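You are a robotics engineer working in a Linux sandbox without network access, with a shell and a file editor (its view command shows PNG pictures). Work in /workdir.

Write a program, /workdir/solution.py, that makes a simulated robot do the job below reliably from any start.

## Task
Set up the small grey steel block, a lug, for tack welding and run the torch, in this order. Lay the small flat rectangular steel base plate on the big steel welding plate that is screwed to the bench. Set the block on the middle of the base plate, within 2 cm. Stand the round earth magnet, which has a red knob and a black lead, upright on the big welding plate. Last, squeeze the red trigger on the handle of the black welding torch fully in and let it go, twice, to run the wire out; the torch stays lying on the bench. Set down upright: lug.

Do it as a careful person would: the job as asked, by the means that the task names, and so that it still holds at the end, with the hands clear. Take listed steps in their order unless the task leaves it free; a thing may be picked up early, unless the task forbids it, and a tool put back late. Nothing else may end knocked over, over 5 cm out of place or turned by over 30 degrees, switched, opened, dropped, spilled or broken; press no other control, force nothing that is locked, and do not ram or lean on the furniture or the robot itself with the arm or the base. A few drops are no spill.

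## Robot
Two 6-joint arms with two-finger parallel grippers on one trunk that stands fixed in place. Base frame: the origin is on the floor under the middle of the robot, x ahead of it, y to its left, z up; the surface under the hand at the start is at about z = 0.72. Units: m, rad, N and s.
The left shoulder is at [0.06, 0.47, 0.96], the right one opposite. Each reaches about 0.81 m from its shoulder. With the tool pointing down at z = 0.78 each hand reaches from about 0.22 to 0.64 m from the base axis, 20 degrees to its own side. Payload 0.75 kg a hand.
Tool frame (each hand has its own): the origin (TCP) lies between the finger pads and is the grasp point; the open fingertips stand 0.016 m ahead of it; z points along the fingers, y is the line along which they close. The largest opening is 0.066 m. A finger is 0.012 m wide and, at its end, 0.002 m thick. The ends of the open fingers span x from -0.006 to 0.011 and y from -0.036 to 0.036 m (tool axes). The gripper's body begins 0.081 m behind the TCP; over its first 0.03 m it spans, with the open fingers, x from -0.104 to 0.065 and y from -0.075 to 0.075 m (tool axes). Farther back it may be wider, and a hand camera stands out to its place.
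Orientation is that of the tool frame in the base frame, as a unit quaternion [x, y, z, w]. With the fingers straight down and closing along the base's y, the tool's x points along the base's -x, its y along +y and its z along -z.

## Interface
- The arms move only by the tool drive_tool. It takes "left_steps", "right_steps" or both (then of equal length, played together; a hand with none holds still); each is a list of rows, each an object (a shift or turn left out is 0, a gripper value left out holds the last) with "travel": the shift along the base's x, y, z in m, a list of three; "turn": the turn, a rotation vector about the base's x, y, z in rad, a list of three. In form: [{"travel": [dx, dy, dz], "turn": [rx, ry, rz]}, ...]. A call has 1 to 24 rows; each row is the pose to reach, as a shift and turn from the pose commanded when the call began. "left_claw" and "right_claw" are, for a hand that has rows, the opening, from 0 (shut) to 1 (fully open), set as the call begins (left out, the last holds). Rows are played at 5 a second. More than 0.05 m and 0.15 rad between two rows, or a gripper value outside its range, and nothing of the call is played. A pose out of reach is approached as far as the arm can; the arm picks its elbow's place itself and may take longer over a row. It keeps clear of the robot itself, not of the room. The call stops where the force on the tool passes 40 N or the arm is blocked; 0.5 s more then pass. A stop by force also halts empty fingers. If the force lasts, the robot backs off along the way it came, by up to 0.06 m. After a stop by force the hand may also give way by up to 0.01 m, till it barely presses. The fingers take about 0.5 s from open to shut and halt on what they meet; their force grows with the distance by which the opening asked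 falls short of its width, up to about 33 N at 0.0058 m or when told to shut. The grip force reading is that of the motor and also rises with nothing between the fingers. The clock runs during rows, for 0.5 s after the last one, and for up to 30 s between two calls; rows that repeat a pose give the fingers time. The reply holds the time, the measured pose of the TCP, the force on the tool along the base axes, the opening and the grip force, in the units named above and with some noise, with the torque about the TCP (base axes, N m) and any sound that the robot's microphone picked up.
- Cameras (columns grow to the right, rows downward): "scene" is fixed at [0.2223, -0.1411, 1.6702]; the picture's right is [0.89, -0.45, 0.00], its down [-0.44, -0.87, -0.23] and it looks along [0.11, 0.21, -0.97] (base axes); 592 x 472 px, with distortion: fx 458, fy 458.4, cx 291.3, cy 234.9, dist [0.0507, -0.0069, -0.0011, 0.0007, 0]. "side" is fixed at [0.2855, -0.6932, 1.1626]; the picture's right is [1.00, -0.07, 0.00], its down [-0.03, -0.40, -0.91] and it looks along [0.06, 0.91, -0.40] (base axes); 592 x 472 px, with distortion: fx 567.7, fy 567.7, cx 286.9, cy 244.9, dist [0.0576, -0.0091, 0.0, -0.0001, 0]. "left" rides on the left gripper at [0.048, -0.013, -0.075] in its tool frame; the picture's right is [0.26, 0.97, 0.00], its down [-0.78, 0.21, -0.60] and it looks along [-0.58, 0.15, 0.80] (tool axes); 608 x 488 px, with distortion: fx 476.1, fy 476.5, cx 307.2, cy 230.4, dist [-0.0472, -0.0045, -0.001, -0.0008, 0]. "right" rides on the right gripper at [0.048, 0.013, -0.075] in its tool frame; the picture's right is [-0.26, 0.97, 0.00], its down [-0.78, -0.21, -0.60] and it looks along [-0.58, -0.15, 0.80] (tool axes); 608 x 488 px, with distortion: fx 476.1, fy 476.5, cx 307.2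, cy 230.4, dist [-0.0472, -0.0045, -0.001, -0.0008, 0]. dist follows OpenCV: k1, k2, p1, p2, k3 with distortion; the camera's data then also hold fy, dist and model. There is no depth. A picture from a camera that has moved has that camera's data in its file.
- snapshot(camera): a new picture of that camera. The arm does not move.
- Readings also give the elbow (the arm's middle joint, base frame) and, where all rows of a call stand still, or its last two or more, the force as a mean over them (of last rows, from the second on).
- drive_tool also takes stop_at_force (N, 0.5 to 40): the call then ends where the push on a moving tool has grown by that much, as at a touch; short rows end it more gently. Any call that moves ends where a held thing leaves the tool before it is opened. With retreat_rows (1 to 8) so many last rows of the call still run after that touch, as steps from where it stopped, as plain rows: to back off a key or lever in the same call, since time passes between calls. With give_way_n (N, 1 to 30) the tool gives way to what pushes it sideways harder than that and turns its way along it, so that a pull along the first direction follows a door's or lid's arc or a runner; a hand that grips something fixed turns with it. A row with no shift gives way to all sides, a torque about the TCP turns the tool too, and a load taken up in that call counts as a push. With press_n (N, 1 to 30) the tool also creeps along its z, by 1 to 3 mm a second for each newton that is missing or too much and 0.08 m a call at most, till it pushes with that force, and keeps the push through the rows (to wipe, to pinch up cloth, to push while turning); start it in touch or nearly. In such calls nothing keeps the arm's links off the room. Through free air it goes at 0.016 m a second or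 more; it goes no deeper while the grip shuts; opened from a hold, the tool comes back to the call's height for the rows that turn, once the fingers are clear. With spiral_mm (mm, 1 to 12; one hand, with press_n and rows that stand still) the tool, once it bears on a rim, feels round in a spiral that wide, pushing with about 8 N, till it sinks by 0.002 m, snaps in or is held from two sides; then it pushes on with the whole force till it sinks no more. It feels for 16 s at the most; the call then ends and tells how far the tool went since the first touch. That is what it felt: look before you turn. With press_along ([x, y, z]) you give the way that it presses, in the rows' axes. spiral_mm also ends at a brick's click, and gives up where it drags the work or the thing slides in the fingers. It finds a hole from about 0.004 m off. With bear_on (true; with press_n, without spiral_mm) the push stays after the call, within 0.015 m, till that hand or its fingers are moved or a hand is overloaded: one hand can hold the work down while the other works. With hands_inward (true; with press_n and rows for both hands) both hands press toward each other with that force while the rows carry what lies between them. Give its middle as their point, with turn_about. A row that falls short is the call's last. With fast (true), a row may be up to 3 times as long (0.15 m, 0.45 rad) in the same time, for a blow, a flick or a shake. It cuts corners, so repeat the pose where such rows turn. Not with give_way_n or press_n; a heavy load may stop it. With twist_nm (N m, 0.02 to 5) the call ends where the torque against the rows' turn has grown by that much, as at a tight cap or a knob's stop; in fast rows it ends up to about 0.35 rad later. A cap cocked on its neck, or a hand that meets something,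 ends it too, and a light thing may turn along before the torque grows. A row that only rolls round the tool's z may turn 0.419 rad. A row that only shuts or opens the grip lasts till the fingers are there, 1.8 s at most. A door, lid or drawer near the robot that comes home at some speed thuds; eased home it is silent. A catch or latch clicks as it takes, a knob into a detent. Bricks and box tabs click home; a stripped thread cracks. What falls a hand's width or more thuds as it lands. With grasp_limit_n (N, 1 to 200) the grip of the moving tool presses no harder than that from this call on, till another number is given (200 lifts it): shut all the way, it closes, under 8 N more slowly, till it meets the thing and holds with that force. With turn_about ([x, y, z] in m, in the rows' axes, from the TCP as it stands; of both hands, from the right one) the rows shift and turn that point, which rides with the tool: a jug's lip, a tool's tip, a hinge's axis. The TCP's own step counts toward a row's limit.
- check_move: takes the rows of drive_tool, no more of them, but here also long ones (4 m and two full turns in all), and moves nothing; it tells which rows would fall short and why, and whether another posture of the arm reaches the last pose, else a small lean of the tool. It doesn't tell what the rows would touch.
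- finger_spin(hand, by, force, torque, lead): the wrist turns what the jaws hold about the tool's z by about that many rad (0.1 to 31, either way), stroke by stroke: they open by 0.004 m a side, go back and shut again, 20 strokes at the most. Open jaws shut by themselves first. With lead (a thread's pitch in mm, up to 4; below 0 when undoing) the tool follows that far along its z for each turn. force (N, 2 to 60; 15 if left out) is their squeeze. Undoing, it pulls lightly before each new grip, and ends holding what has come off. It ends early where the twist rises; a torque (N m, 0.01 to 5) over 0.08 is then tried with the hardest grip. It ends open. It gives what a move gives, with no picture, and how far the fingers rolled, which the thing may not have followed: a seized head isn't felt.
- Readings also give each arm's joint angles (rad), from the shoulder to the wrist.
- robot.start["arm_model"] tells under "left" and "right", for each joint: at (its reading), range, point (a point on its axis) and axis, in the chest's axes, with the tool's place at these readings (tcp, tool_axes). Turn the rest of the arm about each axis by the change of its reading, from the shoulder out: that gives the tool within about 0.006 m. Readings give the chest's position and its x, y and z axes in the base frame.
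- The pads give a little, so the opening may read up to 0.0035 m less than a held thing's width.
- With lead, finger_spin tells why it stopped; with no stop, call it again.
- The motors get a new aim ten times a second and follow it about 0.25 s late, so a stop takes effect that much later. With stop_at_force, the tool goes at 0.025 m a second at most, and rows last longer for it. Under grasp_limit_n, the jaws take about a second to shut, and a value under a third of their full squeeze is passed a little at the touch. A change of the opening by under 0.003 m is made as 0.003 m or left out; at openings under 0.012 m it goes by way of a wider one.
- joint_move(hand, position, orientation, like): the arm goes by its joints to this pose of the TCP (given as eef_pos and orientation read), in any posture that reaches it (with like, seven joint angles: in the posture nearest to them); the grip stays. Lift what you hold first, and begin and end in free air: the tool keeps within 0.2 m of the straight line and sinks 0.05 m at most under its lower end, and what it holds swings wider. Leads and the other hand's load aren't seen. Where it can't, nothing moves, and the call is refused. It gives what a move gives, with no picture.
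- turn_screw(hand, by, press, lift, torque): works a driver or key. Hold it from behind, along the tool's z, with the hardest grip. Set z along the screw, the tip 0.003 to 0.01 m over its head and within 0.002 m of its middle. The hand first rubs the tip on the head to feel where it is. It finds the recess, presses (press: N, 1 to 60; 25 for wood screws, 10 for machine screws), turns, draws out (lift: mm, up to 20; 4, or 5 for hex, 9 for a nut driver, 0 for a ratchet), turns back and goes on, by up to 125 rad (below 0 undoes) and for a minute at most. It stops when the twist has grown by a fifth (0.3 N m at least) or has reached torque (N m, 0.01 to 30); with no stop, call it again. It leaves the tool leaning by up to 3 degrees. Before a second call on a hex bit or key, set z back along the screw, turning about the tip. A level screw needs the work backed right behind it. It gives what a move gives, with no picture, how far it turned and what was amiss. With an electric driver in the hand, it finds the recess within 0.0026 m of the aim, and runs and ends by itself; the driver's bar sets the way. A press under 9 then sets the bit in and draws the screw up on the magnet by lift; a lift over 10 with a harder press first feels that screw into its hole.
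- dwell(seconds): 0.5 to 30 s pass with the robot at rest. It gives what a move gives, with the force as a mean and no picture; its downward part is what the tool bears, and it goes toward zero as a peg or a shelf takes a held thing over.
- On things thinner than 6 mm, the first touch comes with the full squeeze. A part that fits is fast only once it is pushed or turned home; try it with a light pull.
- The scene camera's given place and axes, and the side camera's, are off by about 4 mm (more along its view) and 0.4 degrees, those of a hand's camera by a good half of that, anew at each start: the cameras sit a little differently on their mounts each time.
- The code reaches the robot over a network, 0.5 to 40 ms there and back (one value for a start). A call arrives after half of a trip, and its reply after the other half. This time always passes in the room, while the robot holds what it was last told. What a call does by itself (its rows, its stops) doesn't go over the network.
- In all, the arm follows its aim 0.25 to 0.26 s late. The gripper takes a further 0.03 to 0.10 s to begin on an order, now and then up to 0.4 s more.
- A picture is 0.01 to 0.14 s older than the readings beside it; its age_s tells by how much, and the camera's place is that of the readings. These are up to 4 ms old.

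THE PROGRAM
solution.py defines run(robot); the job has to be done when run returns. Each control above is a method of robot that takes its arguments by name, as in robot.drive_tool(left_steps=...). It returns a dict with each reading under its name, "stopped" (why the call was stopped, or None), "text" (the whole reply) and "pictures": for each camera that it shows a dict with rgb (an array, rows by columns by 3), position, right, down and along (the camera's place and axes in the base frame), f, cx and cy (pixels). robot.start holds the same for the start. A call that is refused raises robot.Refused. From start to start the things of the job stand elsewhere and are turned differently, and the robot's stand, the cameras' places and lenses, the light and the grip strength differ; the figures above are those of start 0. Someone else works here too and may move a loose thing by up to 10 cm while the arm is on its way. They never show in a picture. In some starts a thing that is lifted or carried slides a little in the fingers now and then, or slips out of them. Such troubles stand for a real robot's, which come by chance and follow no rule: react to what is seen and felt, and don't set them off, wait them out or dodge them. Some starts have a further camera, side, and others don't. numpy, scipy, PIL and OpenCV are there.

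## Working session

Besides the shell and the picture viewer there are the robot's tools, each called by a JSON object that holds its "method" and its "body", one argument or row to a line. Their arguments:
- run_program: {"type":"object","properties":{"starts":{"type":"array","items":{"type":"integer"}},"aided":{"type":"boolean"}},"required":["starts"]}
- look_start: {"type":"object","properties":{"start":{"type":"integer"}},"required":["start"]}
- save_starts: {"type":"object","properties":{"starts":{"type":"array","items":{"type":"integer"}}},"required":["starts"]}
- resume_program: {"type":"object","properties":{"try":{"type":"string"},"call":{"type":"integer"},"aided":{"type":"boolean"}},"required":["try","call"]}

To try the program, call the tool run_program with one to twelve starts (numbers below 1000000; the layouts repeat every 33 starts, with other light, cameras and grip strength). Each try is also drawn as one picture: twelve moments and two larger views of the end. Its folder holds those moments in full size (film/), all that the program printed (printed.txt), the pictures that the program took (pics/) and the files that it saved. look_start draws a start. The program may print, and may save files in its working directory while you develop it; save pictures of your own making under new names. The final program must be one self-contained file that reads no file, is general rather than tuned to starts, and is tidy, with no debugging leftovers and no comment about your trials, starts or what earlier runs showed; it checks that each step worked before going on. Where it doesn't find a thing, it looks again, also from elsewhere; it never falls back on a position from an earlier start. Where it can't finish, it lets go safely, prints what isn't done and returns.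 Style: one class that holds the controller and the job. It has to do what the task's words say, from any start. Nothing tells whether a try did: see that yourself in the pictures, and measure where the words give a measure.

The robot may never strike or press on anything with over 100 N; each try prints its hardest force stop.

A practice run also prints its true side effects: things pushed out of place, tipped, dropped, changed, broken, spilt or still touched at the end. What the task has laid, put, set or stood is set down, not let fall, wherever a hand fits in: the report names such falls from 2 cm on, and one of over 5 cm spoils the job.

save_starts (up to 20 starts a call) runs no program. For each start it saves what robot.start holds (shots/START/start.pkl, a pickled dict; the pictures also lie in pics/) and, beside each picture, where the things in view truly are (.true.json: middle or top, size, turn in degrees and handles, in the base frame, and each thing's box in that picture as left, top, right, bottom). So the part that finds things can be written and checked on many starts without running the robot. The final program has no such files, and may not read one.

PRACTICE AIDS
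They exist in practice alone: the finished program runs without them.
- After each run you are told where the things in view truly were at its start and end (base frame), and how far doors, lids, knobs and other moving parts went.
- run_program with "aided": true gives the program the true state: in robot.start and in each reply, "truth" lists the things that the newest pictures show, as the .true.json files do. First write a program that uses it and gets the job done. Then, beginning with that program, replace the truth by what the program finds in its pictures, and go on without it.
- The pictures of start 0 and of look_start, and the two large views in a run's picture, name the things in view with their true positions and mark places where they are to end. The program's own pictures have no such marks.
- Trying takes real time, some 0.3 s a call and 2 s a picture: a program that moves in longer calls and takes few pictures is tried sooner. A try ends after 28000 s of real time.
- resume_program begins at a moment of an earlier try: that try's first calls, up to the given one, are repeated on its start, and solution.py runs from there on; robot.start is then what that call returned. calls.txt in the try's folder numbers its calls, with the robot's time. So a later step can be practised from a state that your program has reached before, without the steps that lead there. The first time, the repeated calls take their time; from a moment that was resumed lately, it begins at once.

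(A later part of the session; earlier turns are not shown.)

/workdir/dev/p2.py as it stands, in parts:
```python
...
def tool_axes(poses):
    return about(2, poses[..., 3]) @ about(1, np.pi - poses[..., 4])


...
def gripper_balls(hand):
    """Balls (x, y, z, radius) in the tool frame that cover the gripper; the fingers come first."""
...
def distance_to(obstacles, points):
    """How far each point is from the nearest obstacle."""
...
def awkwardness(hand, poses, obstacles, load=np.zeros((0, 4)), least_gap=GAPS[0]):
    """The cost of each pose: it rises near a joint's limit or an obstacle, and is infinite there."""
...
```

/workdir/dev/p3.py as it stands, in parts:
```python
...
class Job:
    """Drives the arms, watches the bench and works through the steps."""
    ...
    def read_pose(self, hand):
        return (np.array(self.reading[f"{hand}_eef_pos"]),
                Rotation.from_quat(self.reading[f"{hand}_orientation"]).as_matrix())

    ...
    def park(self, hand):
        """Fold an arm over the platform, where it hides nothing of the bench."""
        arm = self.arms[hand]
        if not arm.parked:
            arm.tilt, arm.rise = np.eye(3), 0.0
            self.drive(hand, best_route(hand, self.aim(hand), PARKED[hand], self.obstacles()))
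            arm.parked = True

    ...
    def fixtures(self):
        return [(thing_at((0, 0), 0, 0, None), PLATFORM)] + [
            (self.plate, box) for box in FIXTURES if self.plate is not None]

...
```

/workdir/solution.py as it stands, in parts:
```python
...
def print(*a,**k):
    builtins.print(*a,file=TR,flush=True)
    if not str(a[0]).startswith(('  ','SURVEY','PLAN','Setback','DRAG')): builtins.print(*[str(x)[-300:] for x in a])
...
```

```bash
cd /workdir/dev; sed -n 305,395p p3.py; python tr.py 029_start36 0 56 | cut -c1-200
```

```text
            found.foot[2] = PLATE_Z + lies_over(base, found.foot) * BASE_PLATE[2]
        return found

    def identify(self, kind, view, spot=None):
        """The likeliest place of a thing in a fixed camera's view, or in a hand's view of a spot."""
        known = self.obstacles()
        if kind in (BASE_PLATE, LUG):
            for frame, box in known:
                hide(view, to_base(frame, corners(*box)), 2 if spot is None else 25)
        centre, radius = ((0.42, 0), 0.55) if spot is None else (spot, 0.25)
        levels = (BENCH_Z,) if kind == LUG else (BENCH_Z, PLATE_Z)
        sizes = LUGS if kind == LUG and self.failures else (kind,)
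        doubted = [pose[:2] for _, pose in self.failures if spot is None]
        found = []
        for size, level in itertools.product(sizes, levels):
            for score, thing in find_things(view, size, level, centre, radius):
                if (lies_over(self.plate, thing.foot) == on_steel(thing)
                        and thing.foot[0] > PLATFORM[0][1]
                        and distance_to(known, thing.foot + 0.02 * UP) > 0.005):
                    doubts = sum(np.linalg.norm(xy - thing.foot[:2]) < 0.02 for xy in doubted)
                    found.append((score - 0.1 * (size != kind) - 0.05 * min(doubts, 2), thing))
        return likeliest(found, 0.58 if kind == BASE_PLATE else 0.5)

    def fixed_view(self, camera):
        view = self.look(camera)
        hide(view, corners(*PLATFORM), 2)
        return view

    def further_views(self, near):
        """The side camera's view, then the hands' from over the bench, each with its spot."""
        if "side" in self.robot.start["pictures"]:
            yield self.fixed_view("side"), None
        for spot in nearest_first(LOOKOUTS, near):
            for hand in self.visits(spot, 0.28, 1):
                yield self.look(hand), spot

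    def guesses(self, kind):
        """Places at which to look for a thing that the scene camera does not show."""
        last = self.last_seen.get(kind)
        near = last.foot if last else MIDDLE
        elsewhere = (self.identify(kind, view, spot) for view, spot in self.further_views(near))
        on_plate = []
        if kind == LUG:
            spots = np.vstack([self.things[BASE_PLATE].foot, to_base(self.plate, PLATE_SPOTS)])
            on_plate = [thing_at(spot, PLATE_Z, 0, LUG) for spot in nearest_first(spots, near)
                        if lies_over(self.plate, spot)]
        return itertools.chain(*(([last], on_plate, elsewhere) if last else (elsewhere, on_plate)))

    def locate(self, kind, scene):
        """Find a thing. The scene camera's word will do, save for a lug that has been handled."""
        thing, last = self.identify(kind, scene), self.last_seen.get(kind)
        if thing and not (kind == LUG and (self.failures or last and on_steel(last))):
            return thing
        for guess in filter(None, itertools.chain([thing], self.guesses(kind))):
            thing = self.inspect(guess)
            if thing:
                return thing
        raise Setback(f"the {NAMES[kind]} is nowhere to be seen")

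    def survey(self):
        """Find the welding plate, once, and all things anew."""
        scene = self.fixed_view("scene")
        if self.plate is None:
            views = itertools.chain([(scene, None)], self.further_views(MIDDLE))
            self.plate = next(filter(None, (find_welding_plate(view) for view, _ in views)), None)
        if self.plate is None:
            raise Setback("the welding plate is nowhere to be seen")
        self.last_seen.update(self.things)
        self.things = {}
        for kind in NAMES:
            self.things[kind] = self.locate(kind, scene)

    # ---- handling

    def approach(self, hand, thing, turn, lean, shift=np.zeros(3)):
        """Bring the open fingers just over a thing, by sight; returns the pose on it."""
        def grasp():
            return grasp_pose(thing.size, to_base(thing, shift), thing.yaw + turn, lean)

        self.attempt = hand, grasp()
        self.travel(hand, backed(grasp(), 0.085, 0.025))
        thing = self.expect(hand, thing, 0.045)
        clear = 0.016 if thing.size == BASE_PLATE else 0.03
        self.arms[hand].at_work = True
        self.move(hand, backed(grasp(), clear + 0.012))
        for _ in range(4):
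            thing = self.expect(hand, thing, 0.0)
            self.move(hand, backed(grasp(), clear), 0.003, stride=0.008)
            miss = (self.pose(hand) - grasp())[:3] @ tool_axes(grasp())
            if abs(miss[1]) < (0.0008 if thing.size == BASE_PLATE else 0.002):
                break
1 l 0,210,970 -103,0 d1,-1,-4 F-2,-14,4 e1.96 w66
6 r 0,-210,970 103,0 d1,1,-5 F-2,15,3 e1.96 w66
PLAN steel base plate right cost 3.3 turn 180 lean -10 goal (280,10,720) 110.0
9 r 251,-24,824 300,-10 d1,-1,2 F3,4,5 e1.37 w66
#10 sight (252,-27,720) 120.0 -> (249,-38,720) 118.7 share 1.00 tilt [ 1.9 2.1 -0. ] rise 7.0
11 r 255,-48,764 299,-10 d-2,1,-1 F1,4,5 e1.50 w66
#12 sight (249,-38,720) 118.7 -> (249,-38,720) 119.2 share 1.00 tilt [2.2 1.6 0. ] rise 5.1
13 r 254,-46,752 299,-10 d0,-1,-1 F-8,-14,6 e1.49 w66
14 r 253,-44,733 299,-10 d1,-1,5 F-8,-22,18 e1.47 w66 T
#15 fingers 0.0 w 59.7 grip 33.3 at (253,-42,738) -60.7 -10.3
16 r 253,-42,768 -61,-10 d-1,-1,-6 F1,3,-15 e1.47 w60
17 r 282,4,766 290,-10 d1,-2,2 F-2,-3,1 e1.21 w60
18 r 282,4,762 290,-10 d-0,1,1 F2,3,2 e1.20 w60
20 r 282,4,744 290,-10 d-0,-1,-3 F-5,-12,2 e1.20 w60 T
21 r 282,4,739 -70,-10 d1,-0,-0 F2,3,2 e1.20 w60 T
22 r 282,4,734 -70,-10 d2,2,4 F2,1,7 e1.19 w60 T
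23 r 282,4,729 -70,-10 d3,3,9 F0,-4,11 e1.18 w60 T
24 r 282,4,731 -70,-10 d2,3,7 F-6,-11,-2 e1.18 w60 T
#25 fingers 1.0 w 66.0 grip 0.0 at (283,6,737) -69.9 -10.3
27 r 284,7,798 -70,-10 d1,1,2 F-2,-3,-9 e1.17 w66
30 r 0,-210,970 103,0 d-0,2,-0 F-3,14,1 e1.95 w66
PLAN steel base plate left cost -0.1 turn 180 lean 0 goal (493,360,732) 100.0
32 l 278,43,821 285,0 d0,-0,3 F1,-4,6 e1.29 w66
#33 sight (283,22,720) 105.0 -> (280,14,720) 107.8 share 0.97 tilt [-0.3 0.8 -0. ] rise 4.6
35 l 282,11,764 288,0 d-0,-0,1 F4,-5,6 e1.14 w66
#36 sight (280,14,720) 107.8 -> None share 0.34 tilt [-0.3 0.8 -0. ] rise 4.6
Setback: the hand does not see the thing as it was.
#37 fingers 1.0 w 66.0 grip 0.2 at (281,10,764) -72.2 0.1
39 l 281,11,824 -72,0 d-1,0,-3 F2,-2,-8 e1.12 w66
42 l 0,210,970 -103,0 d-0,2,-1 F-3,-11,-2 e1.96 w66
44 l 387,308,841 280,-10 d-0,0,2 F-13,6,3 e1.72 w66
#45 sight (391,282,720) 135.0 -> (391,282,720) 131.0 share 0.97 tilt [ 0.3 0.7 -0. ] rise 5.8
PLAN steel base plate right cost 16.9 turn 0 lean 50 goal (280,70,720) 110.0
46 l 0,210,970 -103,0 d1,-1,-1 F-2,-14,-2 e1.95 w66
47 r 267,-62,773 112,50 d0,-3,-0 F-8,-9,8 e1.79 w66
#48 sight (233,20,720) 112.5 -> (219,10,720) 110.2 share 0.96 tilt [ 1.5 -0.1 0. ] rise 3.7
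49 r 230,-17,756 110,50 d-0,-1,-0 F-6,-11,9 e1.75 w66
#50 sight (219,10,720) 110.2 -> (222,12,720) 110.2 share 0.96 tilt [ 1.4 -0.4 0. ] rise 4.8
51 r 229,-7,748 110,50 d0,-11,9 F-6,-10,8 e1.75 w66
52 r 229,-7,748 110,50 d0,-10,9 F-6,-11,8 e1.75 w66
53 r 229,-7,748 110,50 d1,-10,9 F-6,-10,7 e1.75 w66
Setback: something is in the way of the right hand.
#54 fingers 1.0 w 66.0 grip 0.0 at (230,-16,757) 110.6 50.2
55 r 246,-60,796 111,50 d0,-0,-2 F7,11,-12 e1.87 w66
56 r 0,-210,970 103,0 d1,0,2 F-1,15,1 e1.96 w66
```

```bash
cd /workdir/dev; cat sc.py; cat ov2.py; cat dbg0.py; ls /workdir; ls /workdir/*/029_start36 2>/dev/null | head
```

```text
"""python sc.py RUN [cx cy half]: all scene views of a run, from above"""
import ov,sys
from ov import *
L=load(sys.argv[1]); c=[float(x) for x in sys.argv[2:5]] or [0.47,-0.03,0.27]
a=np.linspace(c[2],-c[2],330); g=np.stack([*np.meshgrid(a,a,indexing='ij'),np.zeros((len(a),)*2)],-1)+[c[0],c[1],.74]
ims=[]
for e in L:
    if e['cam']=='scene':
        im=sample(e['view'].rgb.astype(np.float32),project(e['view'],g)); im=(255*np.clip(im/np.percentile(im,97),0,1)**.8).astype(np.uint8).copy(); cv2.putText(im,f"#{e['n']}",(3,18),0,.6,(255,255,0),2); ims.append(im)
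ims=ims[-10:]; n=min(5,len(ims)); ims+=[ims[0]*0]*(-len(ims)%n)
cv2.imwrite('/workdir/view/a.png',np.vstack([np.hstack(ims[i:i+n]) for i in range(0,len(ims),n)])[...,::-1])
"""python ov2.py run:n,n run:n ... : hand views with guess (yellow) and the fit (green), whatever its share"""
import ov,sys
from ov import *
ims=[]
for a in sys.argv[1:]:
    run,ns=a.split(':'); L=load(run)
    for e in L:
        if e['n'] in map(int,ns.split(',')):
            v=e['view']; im=bright(v); im[v.usable==0]=im[v.usable==0]*[1,1,.5]; txt=f"{run[-4:]} #{e['n']}"
            if 'thing' in e:
                draw(im,v,e['thing'],(255,255,0)); got=[]; f0=ov.fit_thing
                def spy(*a,**k):
                    got.append(f0(*a,**k)); return got[-1]
                ov.fit_thing=spy; ov.closer_look(v,e['thing'],e['pose'][0],e['radius']); ov.fit_thing=f0
                if got:
                    r=got[-1]; v2=moved_view(v,e['pose'][0],np.r_[0,0,r[2],Rotation.from_matrix(r[1]).as_rotvec()]); draw(im,v2,r[0],(0,255,0)); txt+=f' {r[3]:.2f}'
            cv2.putText(im,txt,(5,470),0,.8,(0,255,255),2); ims.append(im)
sheet(ims[:12],3 if len(ims)<10 else 4,.75 if len(ims)<10 else .6)


import pickle, time, traceback, builtins
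TR=open('trace.txt','w')
def print(*a,**k):
    builtins.print(*a,file=TR,flush=True)
    if not str(a[0]).startswith(('  ','SURVEY','PLAN','Setback','DRAG')): builtins.print(*[str(x)[-300:] for x in a])
np.set_printoptions(suppress=True, precision=1, linewidth=200)
LOG=[]; JL=[]
TN={BASE_PLATE:'steel base plate',LUG:'steel lug',MAGNET:'earth magnet',TORCH_HANDLE:'torch trigger'}
def fmt(t): return f'({t.foot[0]*1000:.1f},{t.foot[1]*1000:.1f},{t.foot[2]*1000:.0f}) {np.degrees(t.yaw):.1f}'
def fp(p): return f'({p[0]*1000:.1f},{p[1]*1000:.1f},{p[2]*1000:.1f}) {np.degrees(p[3]):.1f} {np.degrees(p[4]):.1f}'
def pack(view): return SimpleNamespace(**{**vars(view),'rgb':view.rgb.astype(np.uint8),'usable':view.usable.copy()})
class Spy:
    def __init__(s,robot): s.r=robot; s.start=robot.start if 'left' in (robot.start.get('pictures') or {}) and 'right' in robot.start['pictures'] else dict(robot.start,pictures={c:robot.snapshot(camera=c)['pictures'][c] for c in ('left','right','scene')}); s.Refused=robot.Refused; s.T={}; s.n=0; s.up(robot.start)
    def up(s,r):
        t=r.get('truth')
        if t:
            for x in (t['things'] if isinstance(t,dict) else t): s.T[x['name']]=x
        return r
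    def __getattr__(s,k):
        def f(**kw):
            s.n+=1
            return s.up(getattr(s.r,k)(**kw))
        return f
_fit=fit_thing
def fit_thing(view,thing,pivot,spread,reaches,*a,**k):
    r=_fit(view,thing,pivot,spread,reaches,*a,**k); LAST['fit']=r
    return r
LAST={}
class Dbg(Job):
    def truth(self,kind):
        t=self.robot.T[TN[kind]]; c=np.array(t['centre'])
        if kind==TORCH_HANDLE:
            y=np.arctan2(t['axis'][1],t['axis'][0])-np.pi/2
            return thing_at(c+about(2,y)@[0,.016,0],BENCH_Z,y,kind)
        return thing_at(c,t['foot_top_z'][0],np.radians(t['yaw']),kind)
    def drive(self,hand,stops,**k):
        a=self.arms[hand]
        try: super().drive(hand,stops,**k)
        finally:
            e=self.pose(hand)-stops[-1]
            print(f"  #{self.robot.n} t{self.reading['clock']} {hand[0]} to {fp(stops[-1])} err {e[:3]*1000} {np.degrees(wrap(e[3:]))} F{np.round(self.reading[hand+'_contact_force'])} w{self.width(hand)*1000:.1f}",'touch' if k.get('touching') else round(a.stickiness*1000))
    def set_fingers(self,hand,o,*a,**k):
        w=super().set_fingers(hand,o,*a,**k); print(f"  #{self.robot.n} fingers {o} w {w*1000:.1f} grip {self.reading[hand+'_grip_force']} at {fp(self.pose(hand))}",self.reading.get('heard')); return w
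    def look(self,camera):
        v=super().look(camera)
        LOG.append(dict(n=self.robot.n,cam=camera,view=pack(v),T=dict(self.robot.T),things=dict(self.things),plate=self.plate,pose=self.true_pose(camera) if camera in HANDS else None))
        return v
    def sight(self,hand,thing,radius):
        LAST['fit']=None; r=super().sight(hand,thing,radius)
        LOG[-1].update(thing=thing,radius=radius); f=LAST['fit']; a=self.arms[hand]
        print(f"  #{self.robot.n} sight {thing.size} {fmt(thing)} ->",r and f"{fmt(r)} {r.size if r.size!=thing.size else ''}",f and f"share {f[3]:.2f}",f"tilt {np.degrees(Rotation.from_matrix(a.tilt).as_rotvec())} rise {a.rise*1000:.1f} mount {a.mount_share:.2f}")
        return r
    def identify(self,kind,view,spot=None):
        r=super().identify(kind,view,spot); c=sorted(LAST['found'],key=lambda x:-x[0])
        b=[x for x in c if np.linalg.norm(x[1].foot-c[0][1].foot)>.03]
        print(f"SURVEY #{self.robot.n} {TN[kind]} {'' if spot is None else spot[:2]*1000}",r and fmt(r),f"{c[0][0] if c else 0:.2f}/{b[0][0] if b else 0:.2f}",b and fmt(b[0][1]))
        return r
    def inspect(self,t):
        r=super().inspect(t); b=self.things.get(BASE_PLATE); print('SURVEY inspect',fmt(t),r and (fmt(r),r.size,b and to_local(b,r.foot)[:2]*1000)); return r
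    def transfer(self,kind,plan):
        print(f"PLAN {TN[kind]} {plan.hand} cost {plan.cost:.1f} turn {np.degrees(plan.turn):.0f} lean {np.degrees(plan.lean):.0f} goal {fmt(plan.goal)}")
        super().transfer(kind,plan)
    def drag(self,*a):
        print('DRAG'); return super().drag(*a)
    def draw_in(self,*a):
        print('PLAN draw in'); super().draw_in(*a)
    def slide_magnet(self,*a):
        print('PLAN slide magnet'); return super().slide_magnet(*a)
_lik=likeliest
def likeliest(found,least):
    LAST['found']=found; return _lik(found,least)
def run(robot):
    t0=time.time(); J=Dbg(Spy(robot))
    try: J.work()
    except Exception: print(traceback.format_exc())
    pickle.dump(LOG,open('log.pkl','wb')); print('real',round(time.time()-t0),'calls',J.robot.n,'clock',J.reading['clock'])
dev
pics
runs
shots
solution.py
start0
view
calls.txt
film
film.png
log.pkl
pics
printed.txt
solution.py
trace.txt
```

```bash
cd /workdir/dev; python ov2.py 029_start36:33,36,48,50; ls /workdir/runs/029_start36/film | head -20
```

```text
00_0s.png
01_31s.png
02_101s.png
03_145s.png
04_221s.png
05_303s.png
06_441s.png
07_578s.png
08_661s.png
09_705s.png
10_807s.png
11_924s.png
```

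View /workdir/view/a.png

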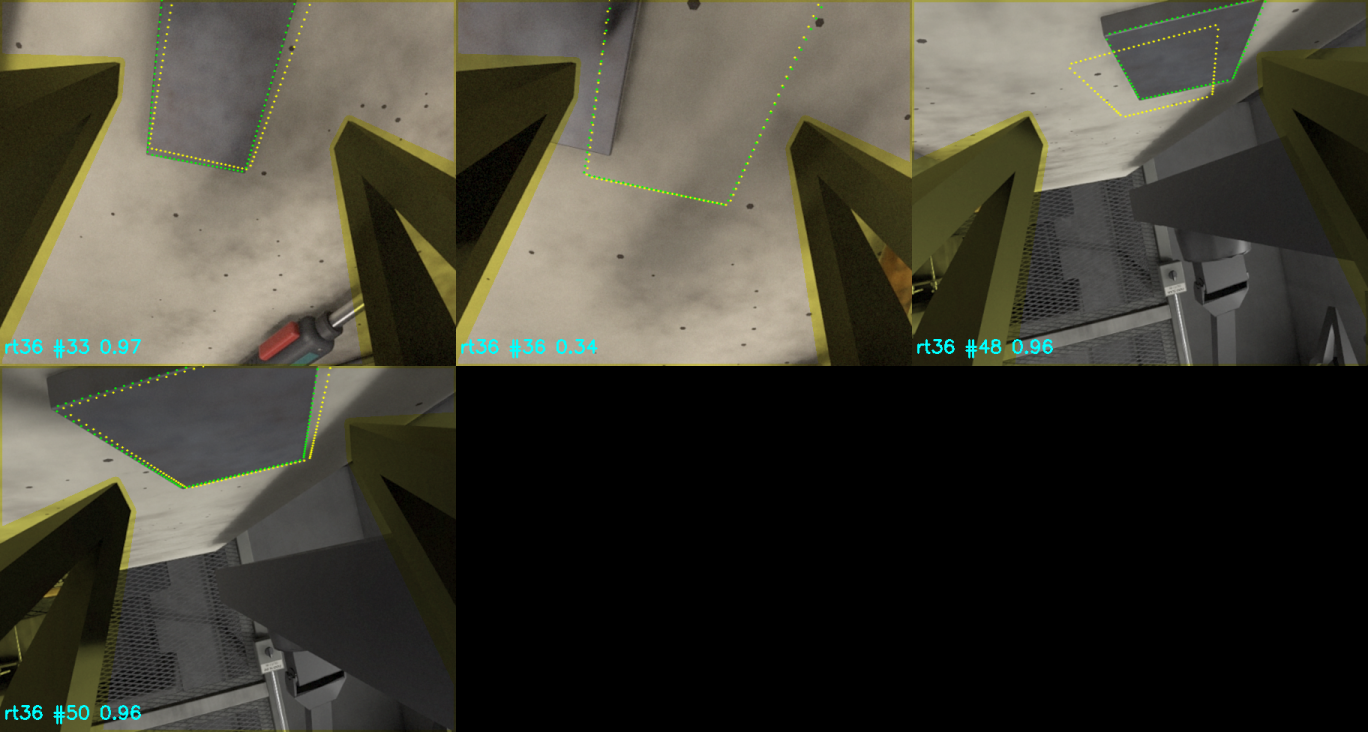

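View /workdir/runs/029_start36/film.png

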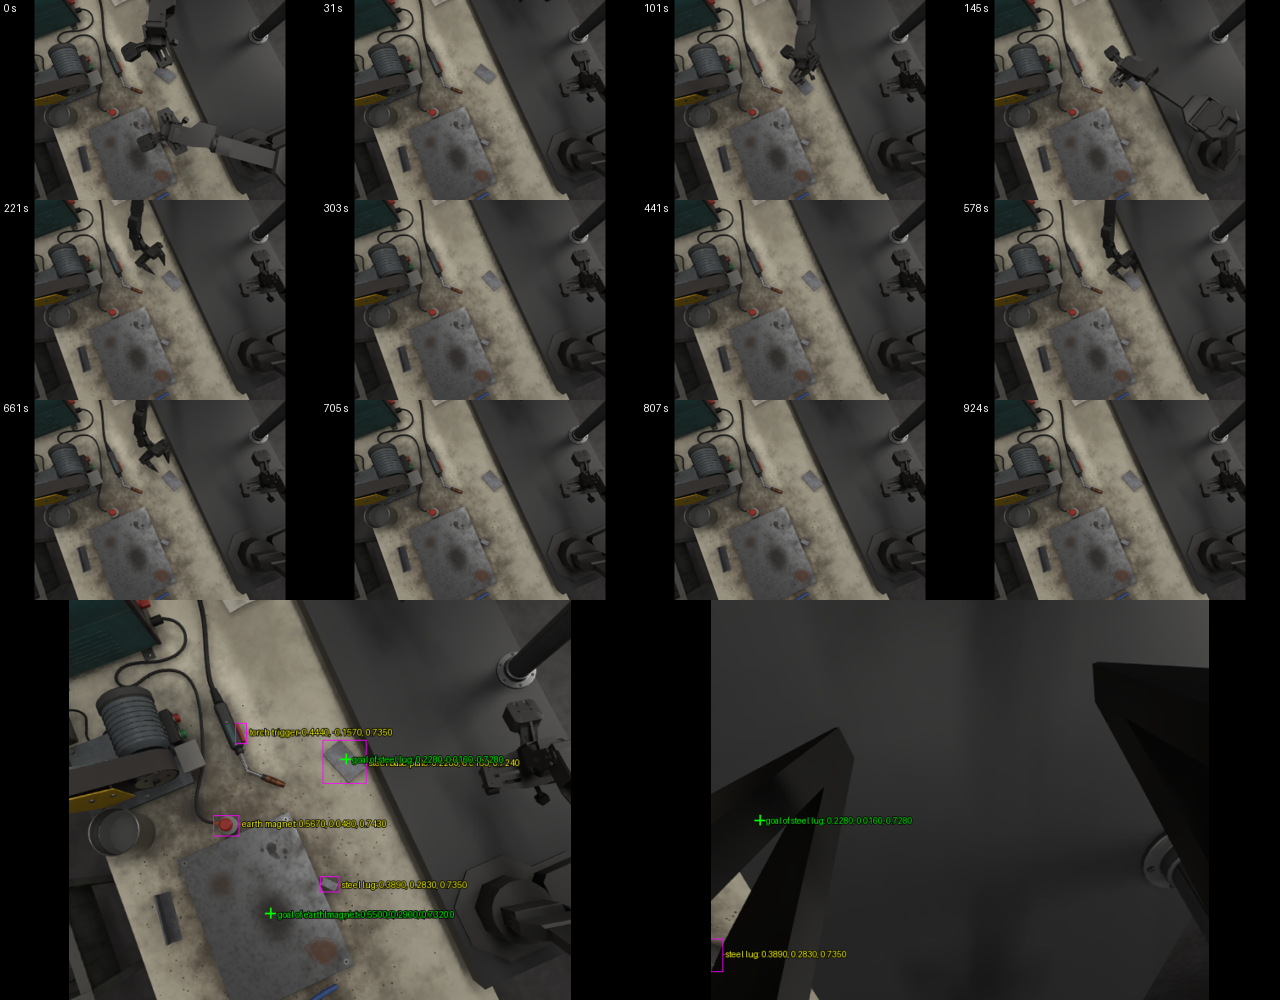

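```bash
cd /workdir/dev; sed -n '50,54p' /workdir/runs/029_start36/calls.txt | cut -c1-600; python tr.py 029_start40 70 100 | cut -c1-250; grep -n "#8[0-9] " /workdir/runs/029_start40/trace.txt | cut -c1-260; grep -n Setback /workdir/runs/029_start40/trace.txt /workdir/runs/029_start35/trace.txt | cut -c1-400; grep -l DRAG /workdir/runs/*/trace.txt
```

```text
50 182.9 s snapshot
51 183.8 s drive_tool
52 184.5 s drive_tool
53 185.2 s drive_tool
54 186.5 s drive_tool
#70 fingers 0.0 w 31.4 grip 32.7 at (553,-126,762) -10.4 49.8
72 r 554,-126,790 -10,50 d-4,-4,-10 F6,7,-4 e1.17 w31 T
74 r 504,-117,804 -10,50 d1,2,3 F13,13,-14 e1.29 w31
77 r 462,69,805 30,50 d1,0,-1 F-5,-9,4 e0.97 w31
78 r 462,69,801 30,50 d-0,-0,2 F2,3,2 e0.97 w31
80 r 462,69,783 30,50 d-0,0,0 F-0,-1,3 e0.96 w31 T
81 r 462,69,778 30,50 d-1,0,1 F-1,-0,2 e0.96 w31 T
82 r 462,69,773 30,50 d17,-9,-4 F13,15,-7 e0.88 w27 T
83 r 479,60,771 25,49 d2,-1,-2 F5,7,-2 e0.87 w26 T
!! row 1 the force on the t
#84 fingers 1.0 w 65.9 grip 0.1 at (481,60,768) 25.2 49.0
86 r 481,60,829 25,49 d-3,-1,-6 F1,3,2 e0.92 w66
90 r 0,-210,970 103,0 d2,1,-0 F-3,12,1 e1.95 w66
93 l 491,300,861 280,-10 d-1,1,0 F2,-2,5 e1.25 w66
#94 sight (494,272,732) 37.5 -> (489,259,732) 39.8 share 0.78 tilt [-0.1 -1.3 0. ] rise -0.9
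#95 sight (490,261,740) 91.0 -> (483,257,740) 90.7 share 0.21 tilt [ 1.7 0.7 -0. ] rise 6.5
97 l 0,210,970 -103,0 d0,-1,0 F-3,-13,-0 e1.95 w66
99 r 467,-261,833 270,-20 d2,1,1 F-12,-4,3 e1.53 w66
#100 sight (467,-247,720) 269.9 -> (457,-258,720) 268.6 share 1.00 tilt [ 0.2 3.2 -0. ] rise 1.4
76:  #80 t234.2 r to (462.2,69.0,782.6) 30.0 50.0 err [-0.4  0.4  0.1] [0.1 0.3] F[-0. -1.  3.] w31.4 touch
77:  #81 t237.4 r to (462.2,69.0,777.6) 30.0 50.0 err [-1.3  0.4  1.1] [ 0.1 -0. ] F[-1. -0.  2.] w31.4 touch
78:  #82 t240.9 r to (462.2,69.0,772.6) 30.0 50.0 err [16.7 -8.8 -4. ] [-4.6 -1.3] F[13. 15. -7.] w26.6 touch
79:  #83 t241.4 r to (478.9,60.2,770.7) 25.4 48.7 err [ 1.7 -1.1 -2.1] [-0.4 -0.2] F[ 5.  7. -2.] w26.2 touch
81:  #84 fingers 1.0 w 65.9 grip 0.1 at (481.0,60.3,768.9) 25.2 49.0 None
82:  #86 t252.8 r to (481.0,60.3,828.9) 25.2 49.0 err [-3.  -0.8 -5.9] [ 0.3 -0. ] F[1. 3. 2.] w65.9 45
/workdir/runs/029_start40/trace.txt:80:Setback: the right hand stopped in row 1 (right hand): the force on the tool passed its limit at 40 N (the readings are from after the stop); the commanded pose is now the measured one.
/workdir/runs/029_start35/trace.txt:75:Setback: the right hand stopped in row 12 (right hand): the force on the tool passed its limit at 40 N (the readings are from after the stop); the commanded pose is now the measured one.
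/workdir/runs/007_start22/trace.txt
/workdir/runs/007_start30/trace.txt
/workdir/runs/014_start15/trace.txt
/workdir/runs/014_start30/trace.txt
/workdir/runs/016_start11/trace.txt
/workdir/runs/016_start15/trace.txt
/workdir/runs/021_start15/trace.txt
/workdir/runs/022_start55/trace.txt
```

```bash
cd /workdir/runs; grep -h "PLAN steel base plate" 01[4-9]_*/trace.txt 02[0-8]*/trace.txt | awk '{print $7, $11}' | sort -n | awk '{printf "%s/%s ", $1, $2}'; echo; grep -h "PLAN steel lug" 01[4-9]_*/trace.txt 02[0-9]*/trace.txt | awk '{print $6, $10}' | sort -n | awk '{printf "%s/%s ", $1, $2}'; echo; cd ../dev; python tr.py 022_start55 0 75 | cut -c1-150
```

```text
-0.2/0 -0.2/0 -0.2/0 -0.2/0 -0.2/0 -0.1/0 -0.1/0 0.1/0 0.1/0 0.1/0 0.1/0 0.4/0 0.4/0 0.4/10 0.5/-10 0.5/-10 0.6/-10 0.6/10 0.7/-10 0.7/-10 0.8/10 1.1/-10 1.2/-10 1.4/-10 1.5/0 1.6/10 1.6/10 1.6/10 1.8/-10 1.8/-10 1.8/10 1.9/-10 1.9/0 2.0/-20 2.2/0 2.3/0 2.4/-10 2.4/-20 2.4/0 2.4/0 2.4/0 2.4/10 2.5/0 2.7/-10 4.3/-10 4.9/10 
0.0/0 0.0/0 0.0/0 0.1/-10 0.1/-10 0.1/-10 0.1/-10 0.1/-10 0.1/0 0.1/0 0.1/0 0.1/0 0.1/0 0.1/0 0.2/-10 0.2/0 0.2/10 0.2/10 0.3/0 0.3/10 0.4/-10 0.4/10 0.5/-10 0.6/-10 0.6/-10 0.6/-10 0.6/-20 0.6/0 0.7/0 0.8/-20 0.8/0 0.9/-20 0.9/-20 0.9/-20 1.4/-10 1.4/-30 1.6/20 1.7/10 3.9/-20 4.1/-30 5.4/40 5.4/40 
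1 l 0,210,970 -103,0 d2,2,2 F-2,-12,1 e1.95 w66
2 r 0,-210,970 103,0 d2,1,4 F-2,13,1 e1.94 w66
DRAG
5 l 242,48,821 30,-10 d-4,4,-6 F1,-3,6 e1.44 w66
#6 sight (242,48,720) 105.0 -> (241,53,720) 105.8 share 1.00 tilt [ 0.6 -1.8 0. ] rise -2.2
7 l 251,59,769 30,-10 d-2,0,0 F2,-3,5 e1.46 w66
#8 sight (241,53,720) 105.8 -> (242,52,720) 106.1 share 0.96 tilt [ 0.7 -1.9 -0. ] rise -3.1
#9 fingers 0.35 w 22.9 grip 0.1 at (248,59,767) 29.7 -9.7
10 l 247,56,752 30,-10 d1,0,-1 F-5,10,6 e1.46 w23 T
11 l 247,56,747 30,-10 d1,0,-0 F-4,10,6 e1.46 w23 T
12 l 247,56,742 30,-10 d1,-0,4 F-6,12,12 e1.45 w23 T
13 l 247,56,737 30,-10 d1,-2,9 F-7,14,19 e1.45 w24 T
14 l 284,48,731 30,-10 d-6,-11,15 F-15,14,21 e1.29 w24
15 l 279,37,776 30,-11 d2,-0,-2 F-0,2,-8 e1.28 w23
#16 fingers 1.0 w 66.0 grip 0.1 at (280,34,776) 30.2 -11.7
17 l 291,41,835 30,-12 d0,-2,-2 F6,-9,-5 e1.23 w66
19 l 0,210,970 -103,0 d2,-3,9 F-1,-13,-1 e1.91 w66
PLAN steel base plate left cost 0.1 turn 180 lean 0 goal (490,258,732) 100.0
21 l 269,53,821 285,0 d-3,5,-7 F1,-3,6 e1.39 w66
#22 sight (274,32,720) 105.0 -> (274,35,720) 105.8 share 1.00 tilt [ 1. -1.2 -0. ] rise -0.4
23 l 276,32,764 286,0 d-1,1,-2 F-6,13,6 e1.27 w66
#24 sight (274,35,720) 105.8 -> (274,34,720) 105.8 share 1.00 tilt [ 0.5 -1.9 0. ] rise -2.1
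25 l 276,31,752 286,0 d-1,-0,-1 F-7,12,5 e1.26 w66
#26 sight (274,34,720) 105.8 -> (274,34,720) 105.8 share 1.00 tilt [ 0.4 -2. 0. ] rise -2.3
27 l 276,30,752 286,0 d1,1,-1 F-1,0,3 e1.26 w66
#28 sight (274,34,720) 105.8 -> (274,34,720) 105.8 share 0.99 tilt [ 0.5 -2. 0. ] rise -2.2
29 l 276,31,752 286,0 d2,-1,1 F-5,12,2 e1.25 w66
#30 sight (274,34,720) 105.8 -> (274,34,720) 105.7 share 1.00 tilt [ 0.6 -2.1 0. ] rise -2.1
31 l 276,31,752 286,0 d-0,0,0 F7,-15,-7 e1.26 w66
32 l 276,31,733 286,0 d-1,0,5 F-8,17,15 e1.26 w66 T
#33 fingers 0.0 w 59.5 grip 33.0 at (275,30,737) -74.8 -0.0
34 l 276,30,780 -75,-0 d2,-4,-3 F0,0,1 e1.25 w0
!! row 6 the held thing lef
35 l 278,27,778 -75,1 d-0,0,-1 F-1,0,-2 e1.25 w0 T
#36 fingers 1.0 w 66.0 grip 0.0 at (277,26,777) -74.6 0.6
38 l 277,27,837 -75,1 d1,-1,-2 F-1,2,-8 e1.21 w66
40 l 0,210,970 -103,0 d2,-3,8 F-1,-13,0 e1.93 w66
42 l 268,189,841 280,-10 d-4,4,-2 F1,-3,6 e1.77 w66
#43 sight (272,164,720) 90.0 -> (268,166,720) 91.5 share 1.00 tilt [ 1.2 -0.7 0. ] rise 3.9
PLAN steel base plate left cost 1.5 turn 0 lean 0 goal (490,258,732) 100.0
46 l 280,12,821 105,0 d-1,2,-8 F1,-2,4 e1.08 w66
#47 sight (274,32,720) 105.0 -> (271,40,720) 105.2 share 0.97 tilt [ 2.3 -1.1 -0. ] rise -1.7
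49 l 270,44,764 105,0 d-0,-0,4 F8,-17,-7 e1.34 w66
#50 sight (271,40,720) 105.2 -> (274,36,720) 105.8 share 0.97 tilt [ 1.2 -1.4 0. ] rise -2.2
51 l 273,41,752 106,0 d-0,1,-2 F-7,14,4 e1.33 w66
52 l 273,41,733 106,0 d-0,0,4 F-10,22,14 e1.32 w66 T
#53 fingers 0.0 w 59.7 grip 33.3 at (273,40,737) 105.4 -0.1
54 l 273,40,780 105,-0 d1,1,-5 F1,-1,-14 e1.30 w60
55 l 489,262,778 100,0 d-5,-5,1 F6,-4,-13 e1.35 w60
56 l 489,262,774 100,0 d-0,1,-0 F-14,6,2 e1.33 w60
57 l 489,262,756 100,0 d2,0,2 F-6,3,2 e1.33 w60 T
58 l 489,262,751 100,0 d2,0,2 F-5,3,2 e1.32 w60 T
59 l 489,262,746 100,0 d1,0,2 F-10,5,4 e1.32 w60 T
60 l 489,262,741 100,0 d2,-0,6 F-12,5,8 e1.32 w60 T
61 l 489,262,743 100,0 d3,-1,6 F-5,3,-10 e1.32 w60 T
#62 fingers 1.0 w 66.0 grip 0.0 at (494,262,749) 100.0 -0.3
63 l 494,262,810 100,-0 d6,-3,6 F0,-1,-9 e1.26 w66
65 l 0,210,970 -103,0 d4,1,7 F-2,-12,-1 e1.92 w66
67 l 266,189,841 280,-10 d-4,2,-3 F0,-3,7 e1.77 w66
#68 sight (270,164,720) 90.0 -> (268,166,720) 91.4 share 1.00 tilt [ 1. -0.7 0. ] rise 3.6
PLAN steel lug left cost 0.6 turn 270 lean 0 goal (495,252,740) -270.0
69 l 460,252,870 0,0 d-2,-3,-6 F-14,8,-1 e1.38 w66
#70 sight (495,252,732) 97.5 -> (491,257,732) 100.1 share 0.90 tilt [ 1.5 -0.6 -0. ] rise 1.5
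71 l 248,166,835 361,0 d3,2,6 F8,-12,-5 e1.85 w66
#72 sight (268,166,720) 91.4 -> (270,168,720) 91.3 share 1.00 tilt [ 1.4 -1.2 0. ] rise 3.3
73 l 274,169,792 361,0 d-3,1,0 F-7,9,6 e1.83 w66
#74 sight (270,168,720) 91.3 -> (271,167,720) 91.7 share 1.00 tilt [ 1.2 -1.9 0. ] rise 1.0
75 l 275,167,780 362,0 d1,-1,-1 F-8,10,4 e1.81 w66
```

```bash
cd /workdir/dev; cat ex_base.py | head -40; cat > ex_self.py <<'EOF'


def run(robot):
    J = Job(robot)
    J.park("left")
    hand = "right"
    rng = np.random.default_rng(0)
    plat = J.fixtures()
    n = 0
    place0, axes0 = J.read_pose(hand)
    out = open("self.txt", "w")
    while n < 160:
        p = np.r_[rng.uniform(0.19, 0.3), rng.uniform(-0.1, 0.05), rng.uniform(0.735, 0.76), rng.uniform(-np.pi, np.pi), rng.uniform(-0.52, 0.87)]
        axes = tool_axes(p)
        balls = gripper_balls(hand)
        gaps = distance_to(plat, p[:3] + balls[:, :3] @ axes.T) - balls[:, 3]
        if not (-0.008 < gaps.min() < 0.035) or not np.isfinite(awkwardness(hand, p[None], []))[0]:
            continue
        rows = []
        for q in (np.r_[0.36, p[1], 0.86, p[3], 0.0], p + [0.07, 0, 0.02, 0, 0], p):
            rows.append({"travel": list(map(float, q[:3] - place0)), "turn": list(map(float, Rotation.from_matrix(tool_axes(q) @ axes0.T).as_rotvec()))})
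        try:
            r = robot.check_move(right_steps=rows)
            t = r["text"]
        except robot.Refused as e:
            t = "REFUSED " + str(e)
        print(repr((list(np.round(p, 4)), round(float(gaps.min()), 4), int(gaps.argmin()), t)), file=out, flush=True)
        n += 1
EOF
cat p1.py p1b.py p2.py p3.py ex_self.py > ../solution.py
```

```text
np.set_printoptions(suppress=True, precision=1, linewidth=200)
class X:
    def __init__(s,robot,hand):
        s.r,s.h,s.R=robot,hand,robot.start; s.o=s.q(); s.o0=s.o.copy()
    def rp(s): return np.array(s.R[s.h+'_eef_pos']),Rotation.from_quat(s.R[s.h+'_orientation']).as_matrix()
    def q(s): return joint_angles(s.h,*s.rp())
    def j(s): return np.array(s.R[s.h+'_joint angles'])
    def tau(s):
        q=s.q(); J=np.array([np.r_[step_between(s.h,q,q+d)] for d in np.eye(6)*1e-6])/1e-6
        return -J@np.r_[s.R[s.h+'_contact_force'],s.R[s.h+'_ft_torque']]
    def go(s,orders,label='',**kw):
        rows=[dict(zip(('travel','turn'),[list(map(float,v)) for v in step_between(s.h,s.o,o)])) for o in orders]
        q0=s.j(); s.R=s.r.drive_tool(**{s.h+'_steps':rows},**kw); s.o=np.array(orders[-1])
        st=s.R['stopped']
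        print(f"{label} dj {((s.j()-q0)[[1,3]]*1000).round()} tau {s.tau()[[1,2]]}",st and st[:30] or '')
        if st: s.o=s.q()
        return st
    def step(s,d,n=1,rest=1,label='',**kw):
        D=np.zeros(6); D[[1,2,4]]=d
        return s.go([s.o+D*min(k+1,n)/n for k in range(n+rest)],label,**kw)
```

{"method": "run_program", "body": {
  "starts": [36],
  "aided": true
}}

```text
start 36: the program ran to its end; ended at 5 s after 161 calls; force stops 0; side effects: none; picture: runs/030_start36/film.png
truly, at the start (base frame, m): steel base plate middle [0.248, -0.032, 0.724], turned -63.0 degrees; welding plate top [0.55, 0.29, 0.732], turned -90.0 degrees; steel lug middle [0.389, 0.283, 0.735], turned 132.0 degrees; steel base plate top top [0.248, -0.032, 0.728], turned -63.0 degrees; earth magnet middle [0.567, 0.048, 0.743], turned -34.0 degrees; torch trigger middle [0.444, -0.157, 0.735], slid to -0.0 (shut 0.0, open 0.005); welding torch middle [0.435, -0.136, 0.735], turned -90.0 degrees; drive wheel middle [0.65, -0.115, 0.85], turned to 0.0 degrees (shut 0.0, open 360.0); bench grinder start button middle [0.572, -0.199, 0.765], slid to -0.0 (shut 0.0, open 0.005); pliers middle [0.552, 0.527, 0.728], turned 5.0 degrees
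truly, at the end (base frame, m): steel base plate middle [0.248, -0.032, 0.724], turned -63.0 degrees; welding plate top [0.55, 0.29, 0.732], turned -90.0 degrees; steel lug middle [0.389, 0.283, 0.735], turned 132.0 degrees; steel base plate top top [0.248, -0.032, 0.728], turned -63.0 degrees; earth magnet middle [0.567, 0.048, 0.743], turned -34.0 degrees; torch trigger middle [0.444, -0.157, 0.735], slid to -0.0 (shut 0.0, open 0.005); welding torch middle [0.435, -0.136, 0.735], turned -90.0 degrees; drive wheel middle [0.65, -0.115, 0.85], turned to 0.0 degrees (shut 0.0, open 360.0); bench grinder start button middle [0.572, -0.199, 0.765], slid to -0.0 (shut 0.0, open 0.005)
truly, parts that move: torch trigger slides from 0 (shut) to 5 (open) mm: -0 at the start, -0 to -0 on the way, -0 at the end; drive wheel turns from 0 (shut) to 360 (open) degrees: 0 at the start, 0 to 0 on the way, 0 at the end; bench grinder start button slides from 0 (shut) to 5 (open) mm: -0 at the start, -0 to -0 on the way, -0 at the end
```

```bash
cd /workdir/dev; python - <<'EOF'
import numpy as np, collections
from numpy import float64
L=[eval(l,{'np':np}) for l in open('/workdir/runs/030_start36/self.txt')]
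print(collections.Counter([t[:140] for *_,t in L]).most_common(6))
bad=[x for x in L if 'short' in x[3] and 'no row' not in x[3].lower()]
for p,g,i,t in sorted(L,key=lambda x:-x[1])[:0]: print(np.round(p,3),g,i,t[:150])
EOF
```

```text
[('every row is in reach', 125), ("right hand would fall short: row 3 (row 3: the arm would meet the robot's body; short by 0.003 m and 0.0 rad; no clear posture reaches the l", 5), ("right hand would fall short: row 3 (row 3: the arm would meet the robot's body; short by 0.005 m and 0.0 rad; no clear posture reaches the l", 3), ("right hand would fall short: row 3 (row 3: the arm would meet the robot's body; short by 0.009 m and 0.0 rad; no clear posture reaches the l", 2), ('right hand would fall short: row 1, 2, 3 (row 1: joint 6 at its end (1 is at the shoulder); short by 0.048 m and 0.681 rad; another posture ', 1), ('right hand would fall short: row 1, 2, 3 (row 1: joint 6 at its end (1 is at the shoulder); short by 0.013 m and 0.175 rad; another posture ', 1)]
```

```bash
cd /workdir/dev; python - <<'EOF'
import numpy as np, re
L=[eval(l,{'np':np}) for l in open('/workdir/runs/030_start36/self.txt')]
for p,g,i,t in sorted(L,key=lambda x:-x[1]):
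    m=re.search(r"row 3: the arm would meet[^;]*; short by ([0-9.]+)",t)
    if m or (g<0.008 and 'every' in t): print(np.round(p[:3],3),np.degrees(p[3:]).round(),f'gap {g*1000:.0f} ball {i}',m and m.group(1))
EOF
```

```text
[ 0.256 -0.078  0.744] [129.   8.] gap 8 ball 13 None
[0.268 0.027 0.752] [-47.  16.] gap 7 ball 8 None
[ 0.272 -0.03   0.743] [84. 38.] gap 7 ball 11 None
[ 0.274 -0.048  0.75 ] [113. -19.] gap 7 ball 11 None
[ 0.279 -0.078  0.746] [-12.  20.] gap 7 ball 12 None
[ 0.227 -0.1    0.747] [ 39. -22.] gap 6 ball 7 None
[ 0.203 -0.028  0.753] [154.  38.] gap 6 ball 6 None
[ 0.226 -0.063  0.753] [ -9. -18.] gap 6 ball 12 None
[ 0.259 -0.066  0.749] [98. 27.] gap 5 ball 11 None
[ 0.266 -0.071  0.759] [62. 13.] gap 5 ball 11 None
[0.208 0.003 0.744] [149.  30.] gap 4 ball 7 None
[0.229 0.017 0.736] [ 10. -19.] gap 4 ball 12 None
[0.259 0.039 0.746] [164.  10.] gap 4 ball 13 None
[ 0.266 -0.042  0.738] [80. 12.] gap 3 ball 11 None
[ 0.287 -0.018  0.753] [-17.  34.] gap 3 ball 15 None
[ 0.229 -0.015  0.748] [ 46. -24.] gap 3 ball 7 None
[ 0.264 -0.016  0.745] [45. 17.] gap 2 ball 12 None
[0.286 0.006 0.747] [131. -10.] gap 2 ball 13 None
[ 0.26  -0.001  0.738] [-86. -22.] gap 2 ball 8 None
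[0.221 0.017 0.742] [-28. -16.] gap 2 ball 12 None
[ 0.268 -0.031  0.748] [104. -22.] gap 2 ball 11 None
[ 0.284 -0.073  0.747] [30. 32.] gap 2 ball 12 None
[0.256 0.018 0.74 ] [-66.   0.] gap 1 ball 8 None
[ 0.234 -0.043  0.754] [142.   4.] gap 0 ball 11 None
[ 0.253 -0.052  0.75 ] [-58.   1.] gap 0 ball 8 None
[0.266 0.039 0.737] [30. 13.] gap 0 ball 12 None
[ 0.264 -0.044  0.736] [167.  12.] gap -0 ball 13 None
[ 0.254 -0.084  0.76 ] [55.  7.] gap -0 ball 11 None
[ 0.266 -0.034  0.756] [-63.  20.] gap -1 ball 8 None
[ 0.263 -0.086  0.738] [-35.  23.] gap -1 ball 8 0.005
[ 0.226 -0.058  0.747] [-33.  -9.] gap -2 ball 3 0.003
[0.253 0.018 0.737] [-65.   0.] gap -2 ball 8 0.003
[ 0.255 -0.076  0.76 ] [80. -3.] gap -2 ball 11 None
[0.231 0.041 0.744] [-25.  -6.] gap -2 ball 12 None
[ 0.261 -0.     0.736] [-31.  25.] gap -3 ball 15 0.005
[ 0.267 -0.03   0.757] [-43.  27.] gap -3 ball 8 None
[ 0.224 -0.027  0.757] [156.  -1.] gap -3 ball 13 0.003
[0.217 0.029 0.739] [ -7. -19.] gap -3 ball 12 None
[ 0.255 -0.084  0.75 ] [93. 13.] gap -4 ball 11 None
[ 0.246 -0.025  0.741] [117.   5.] gap -4 ball 11 None
[ 0.248 -0.085  0.756] [ 77. -18.] gap -4 ball 11 None
[ 0.254 -0.036  0.752] [11.  3.] gap -4 ball 12 None
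[ 0.22  -0.035  0.738] [177.  14.] gap -5 ball 14 None
[ 0.221 -0.076  0.753] [ 16. -18.] gap -5 ball 12 None
[ 0.236 -0.046  0.745] [-33.   4.] gap -5 ball 12 0.003
[ 0.224 -0.06   0.757] [137.  11.] gap -5 ball 11 0.006
[ 0.281 -0.02   0.755] [179.  -2.] gap -6 ball 13 None
[ 0.247 -0.008  0.757] [2. 0.] gap -6 ball 12 None
[ 0.222 -0.067  0.736] [116.  48.] gap -6 ball 7 0.003
[ 0.226 -0.011  0.74 ] [-15. -10.] gap -6 ball 12 None
[ 0.251 -0.068  0.746] [94. 19.] gap -7 ball 11 None
[ 0.231 -0.029  0.74 ] [-52. -12.] gap -7 ball 3 0.009
[ 0.268 -0.052  0.744] [-42.  32.] gap -7 ball 8 0.011
[ 0.247 -0.031  0.742] [-98.  26.] gap -7 ball 8 0.005
[0.22  0.013 0.746] [174.   4.] gap -7 ball 14 None
[ 0.192 -0.095  0.759] [ 17. -26.] gap -8 ball 6 0.009
[0.235 0.023 0.751] [165.  -0.] gap -8 ball 13 None
```

```bash
cd /workdir/dev; cat t44.py; cat ed.py; nproc
```

```text
"""offline: magnet plans per layout"""
from t40 import *
import t40
if len(sys.argv)>1: t40.SWEEP=float(sys.argv[1])
def one(i):
    s,T=start(i); J=Job(SimpleNamespace(start=s)); y=np.radians(T['welding plate']['yaw']); J.plate=thing_at(np.array(T['welding plate']['top'])+about(2,y)@[.01,.01,0],BENCH_Z,y,WELDING_PLATE)
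    for k in NAMES: J.things[k]=truth(T,k)
    out=f'{i:2d}'
    def tr(kind,plan):
        nonlocal out
        if kind==MAGNET:
            out+=f' | {plan.hand[0]} {plan.cost:.1f} L{np.degrees(plan.lean):.0f} e{el(plan.hand,J.things[kind],plan):.2f},{el(plan.hand,plan.goal,plan):.2f}'+('' if on_steel(plan.goal) else f' *{-to_local(J.things[TORCH_HANDLE],plan.goal.foot)[1]*100:.0f} {plan.goal.foot[:2].round(2)}')
        J.things[kind]=plan.goal
    def dr(stages,onward,room):
        th=J.things[BASE_PLATE]; turn=round(th.yaw/YAWS[1])%36
        th.foot=stages[(np.minimum(onward[:,turn],20)+30*np.linalg.norm(stages-th.foot,axis=1)).argmin()].copy(); return True
    J.transfer=tr; J.drag=dr
    for k in (BASE_PLATE,LUG,MAGNET):
        for _ in range(4):
            if J.is_done(k): break
            try: J.do_step(k)
            except Setback as e: out+=f' | {e}'; break
    return out
if __name__=='__main__':
    with Pool(2) as p: print('\n'.join(p.map(one,list(map(int,sys.argv[2:])) or range(33))))
class Ed:
    def __init__(s,f): s.f=f; s.s=open(f).read()
    def rep(s,a,b):
        assert s.s.count(a)==1,(s.s.count(a),a); s.s=s.s.replace(a,b); s.save()
    def span(s,a,b,new):
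        i=s.s.index(a); j=s.s.index(b,i); s.s=s.s[:i]+new+s.s[j:]; s.save()
    def save(s): open(s.f,'w').write(s.s)
2
```

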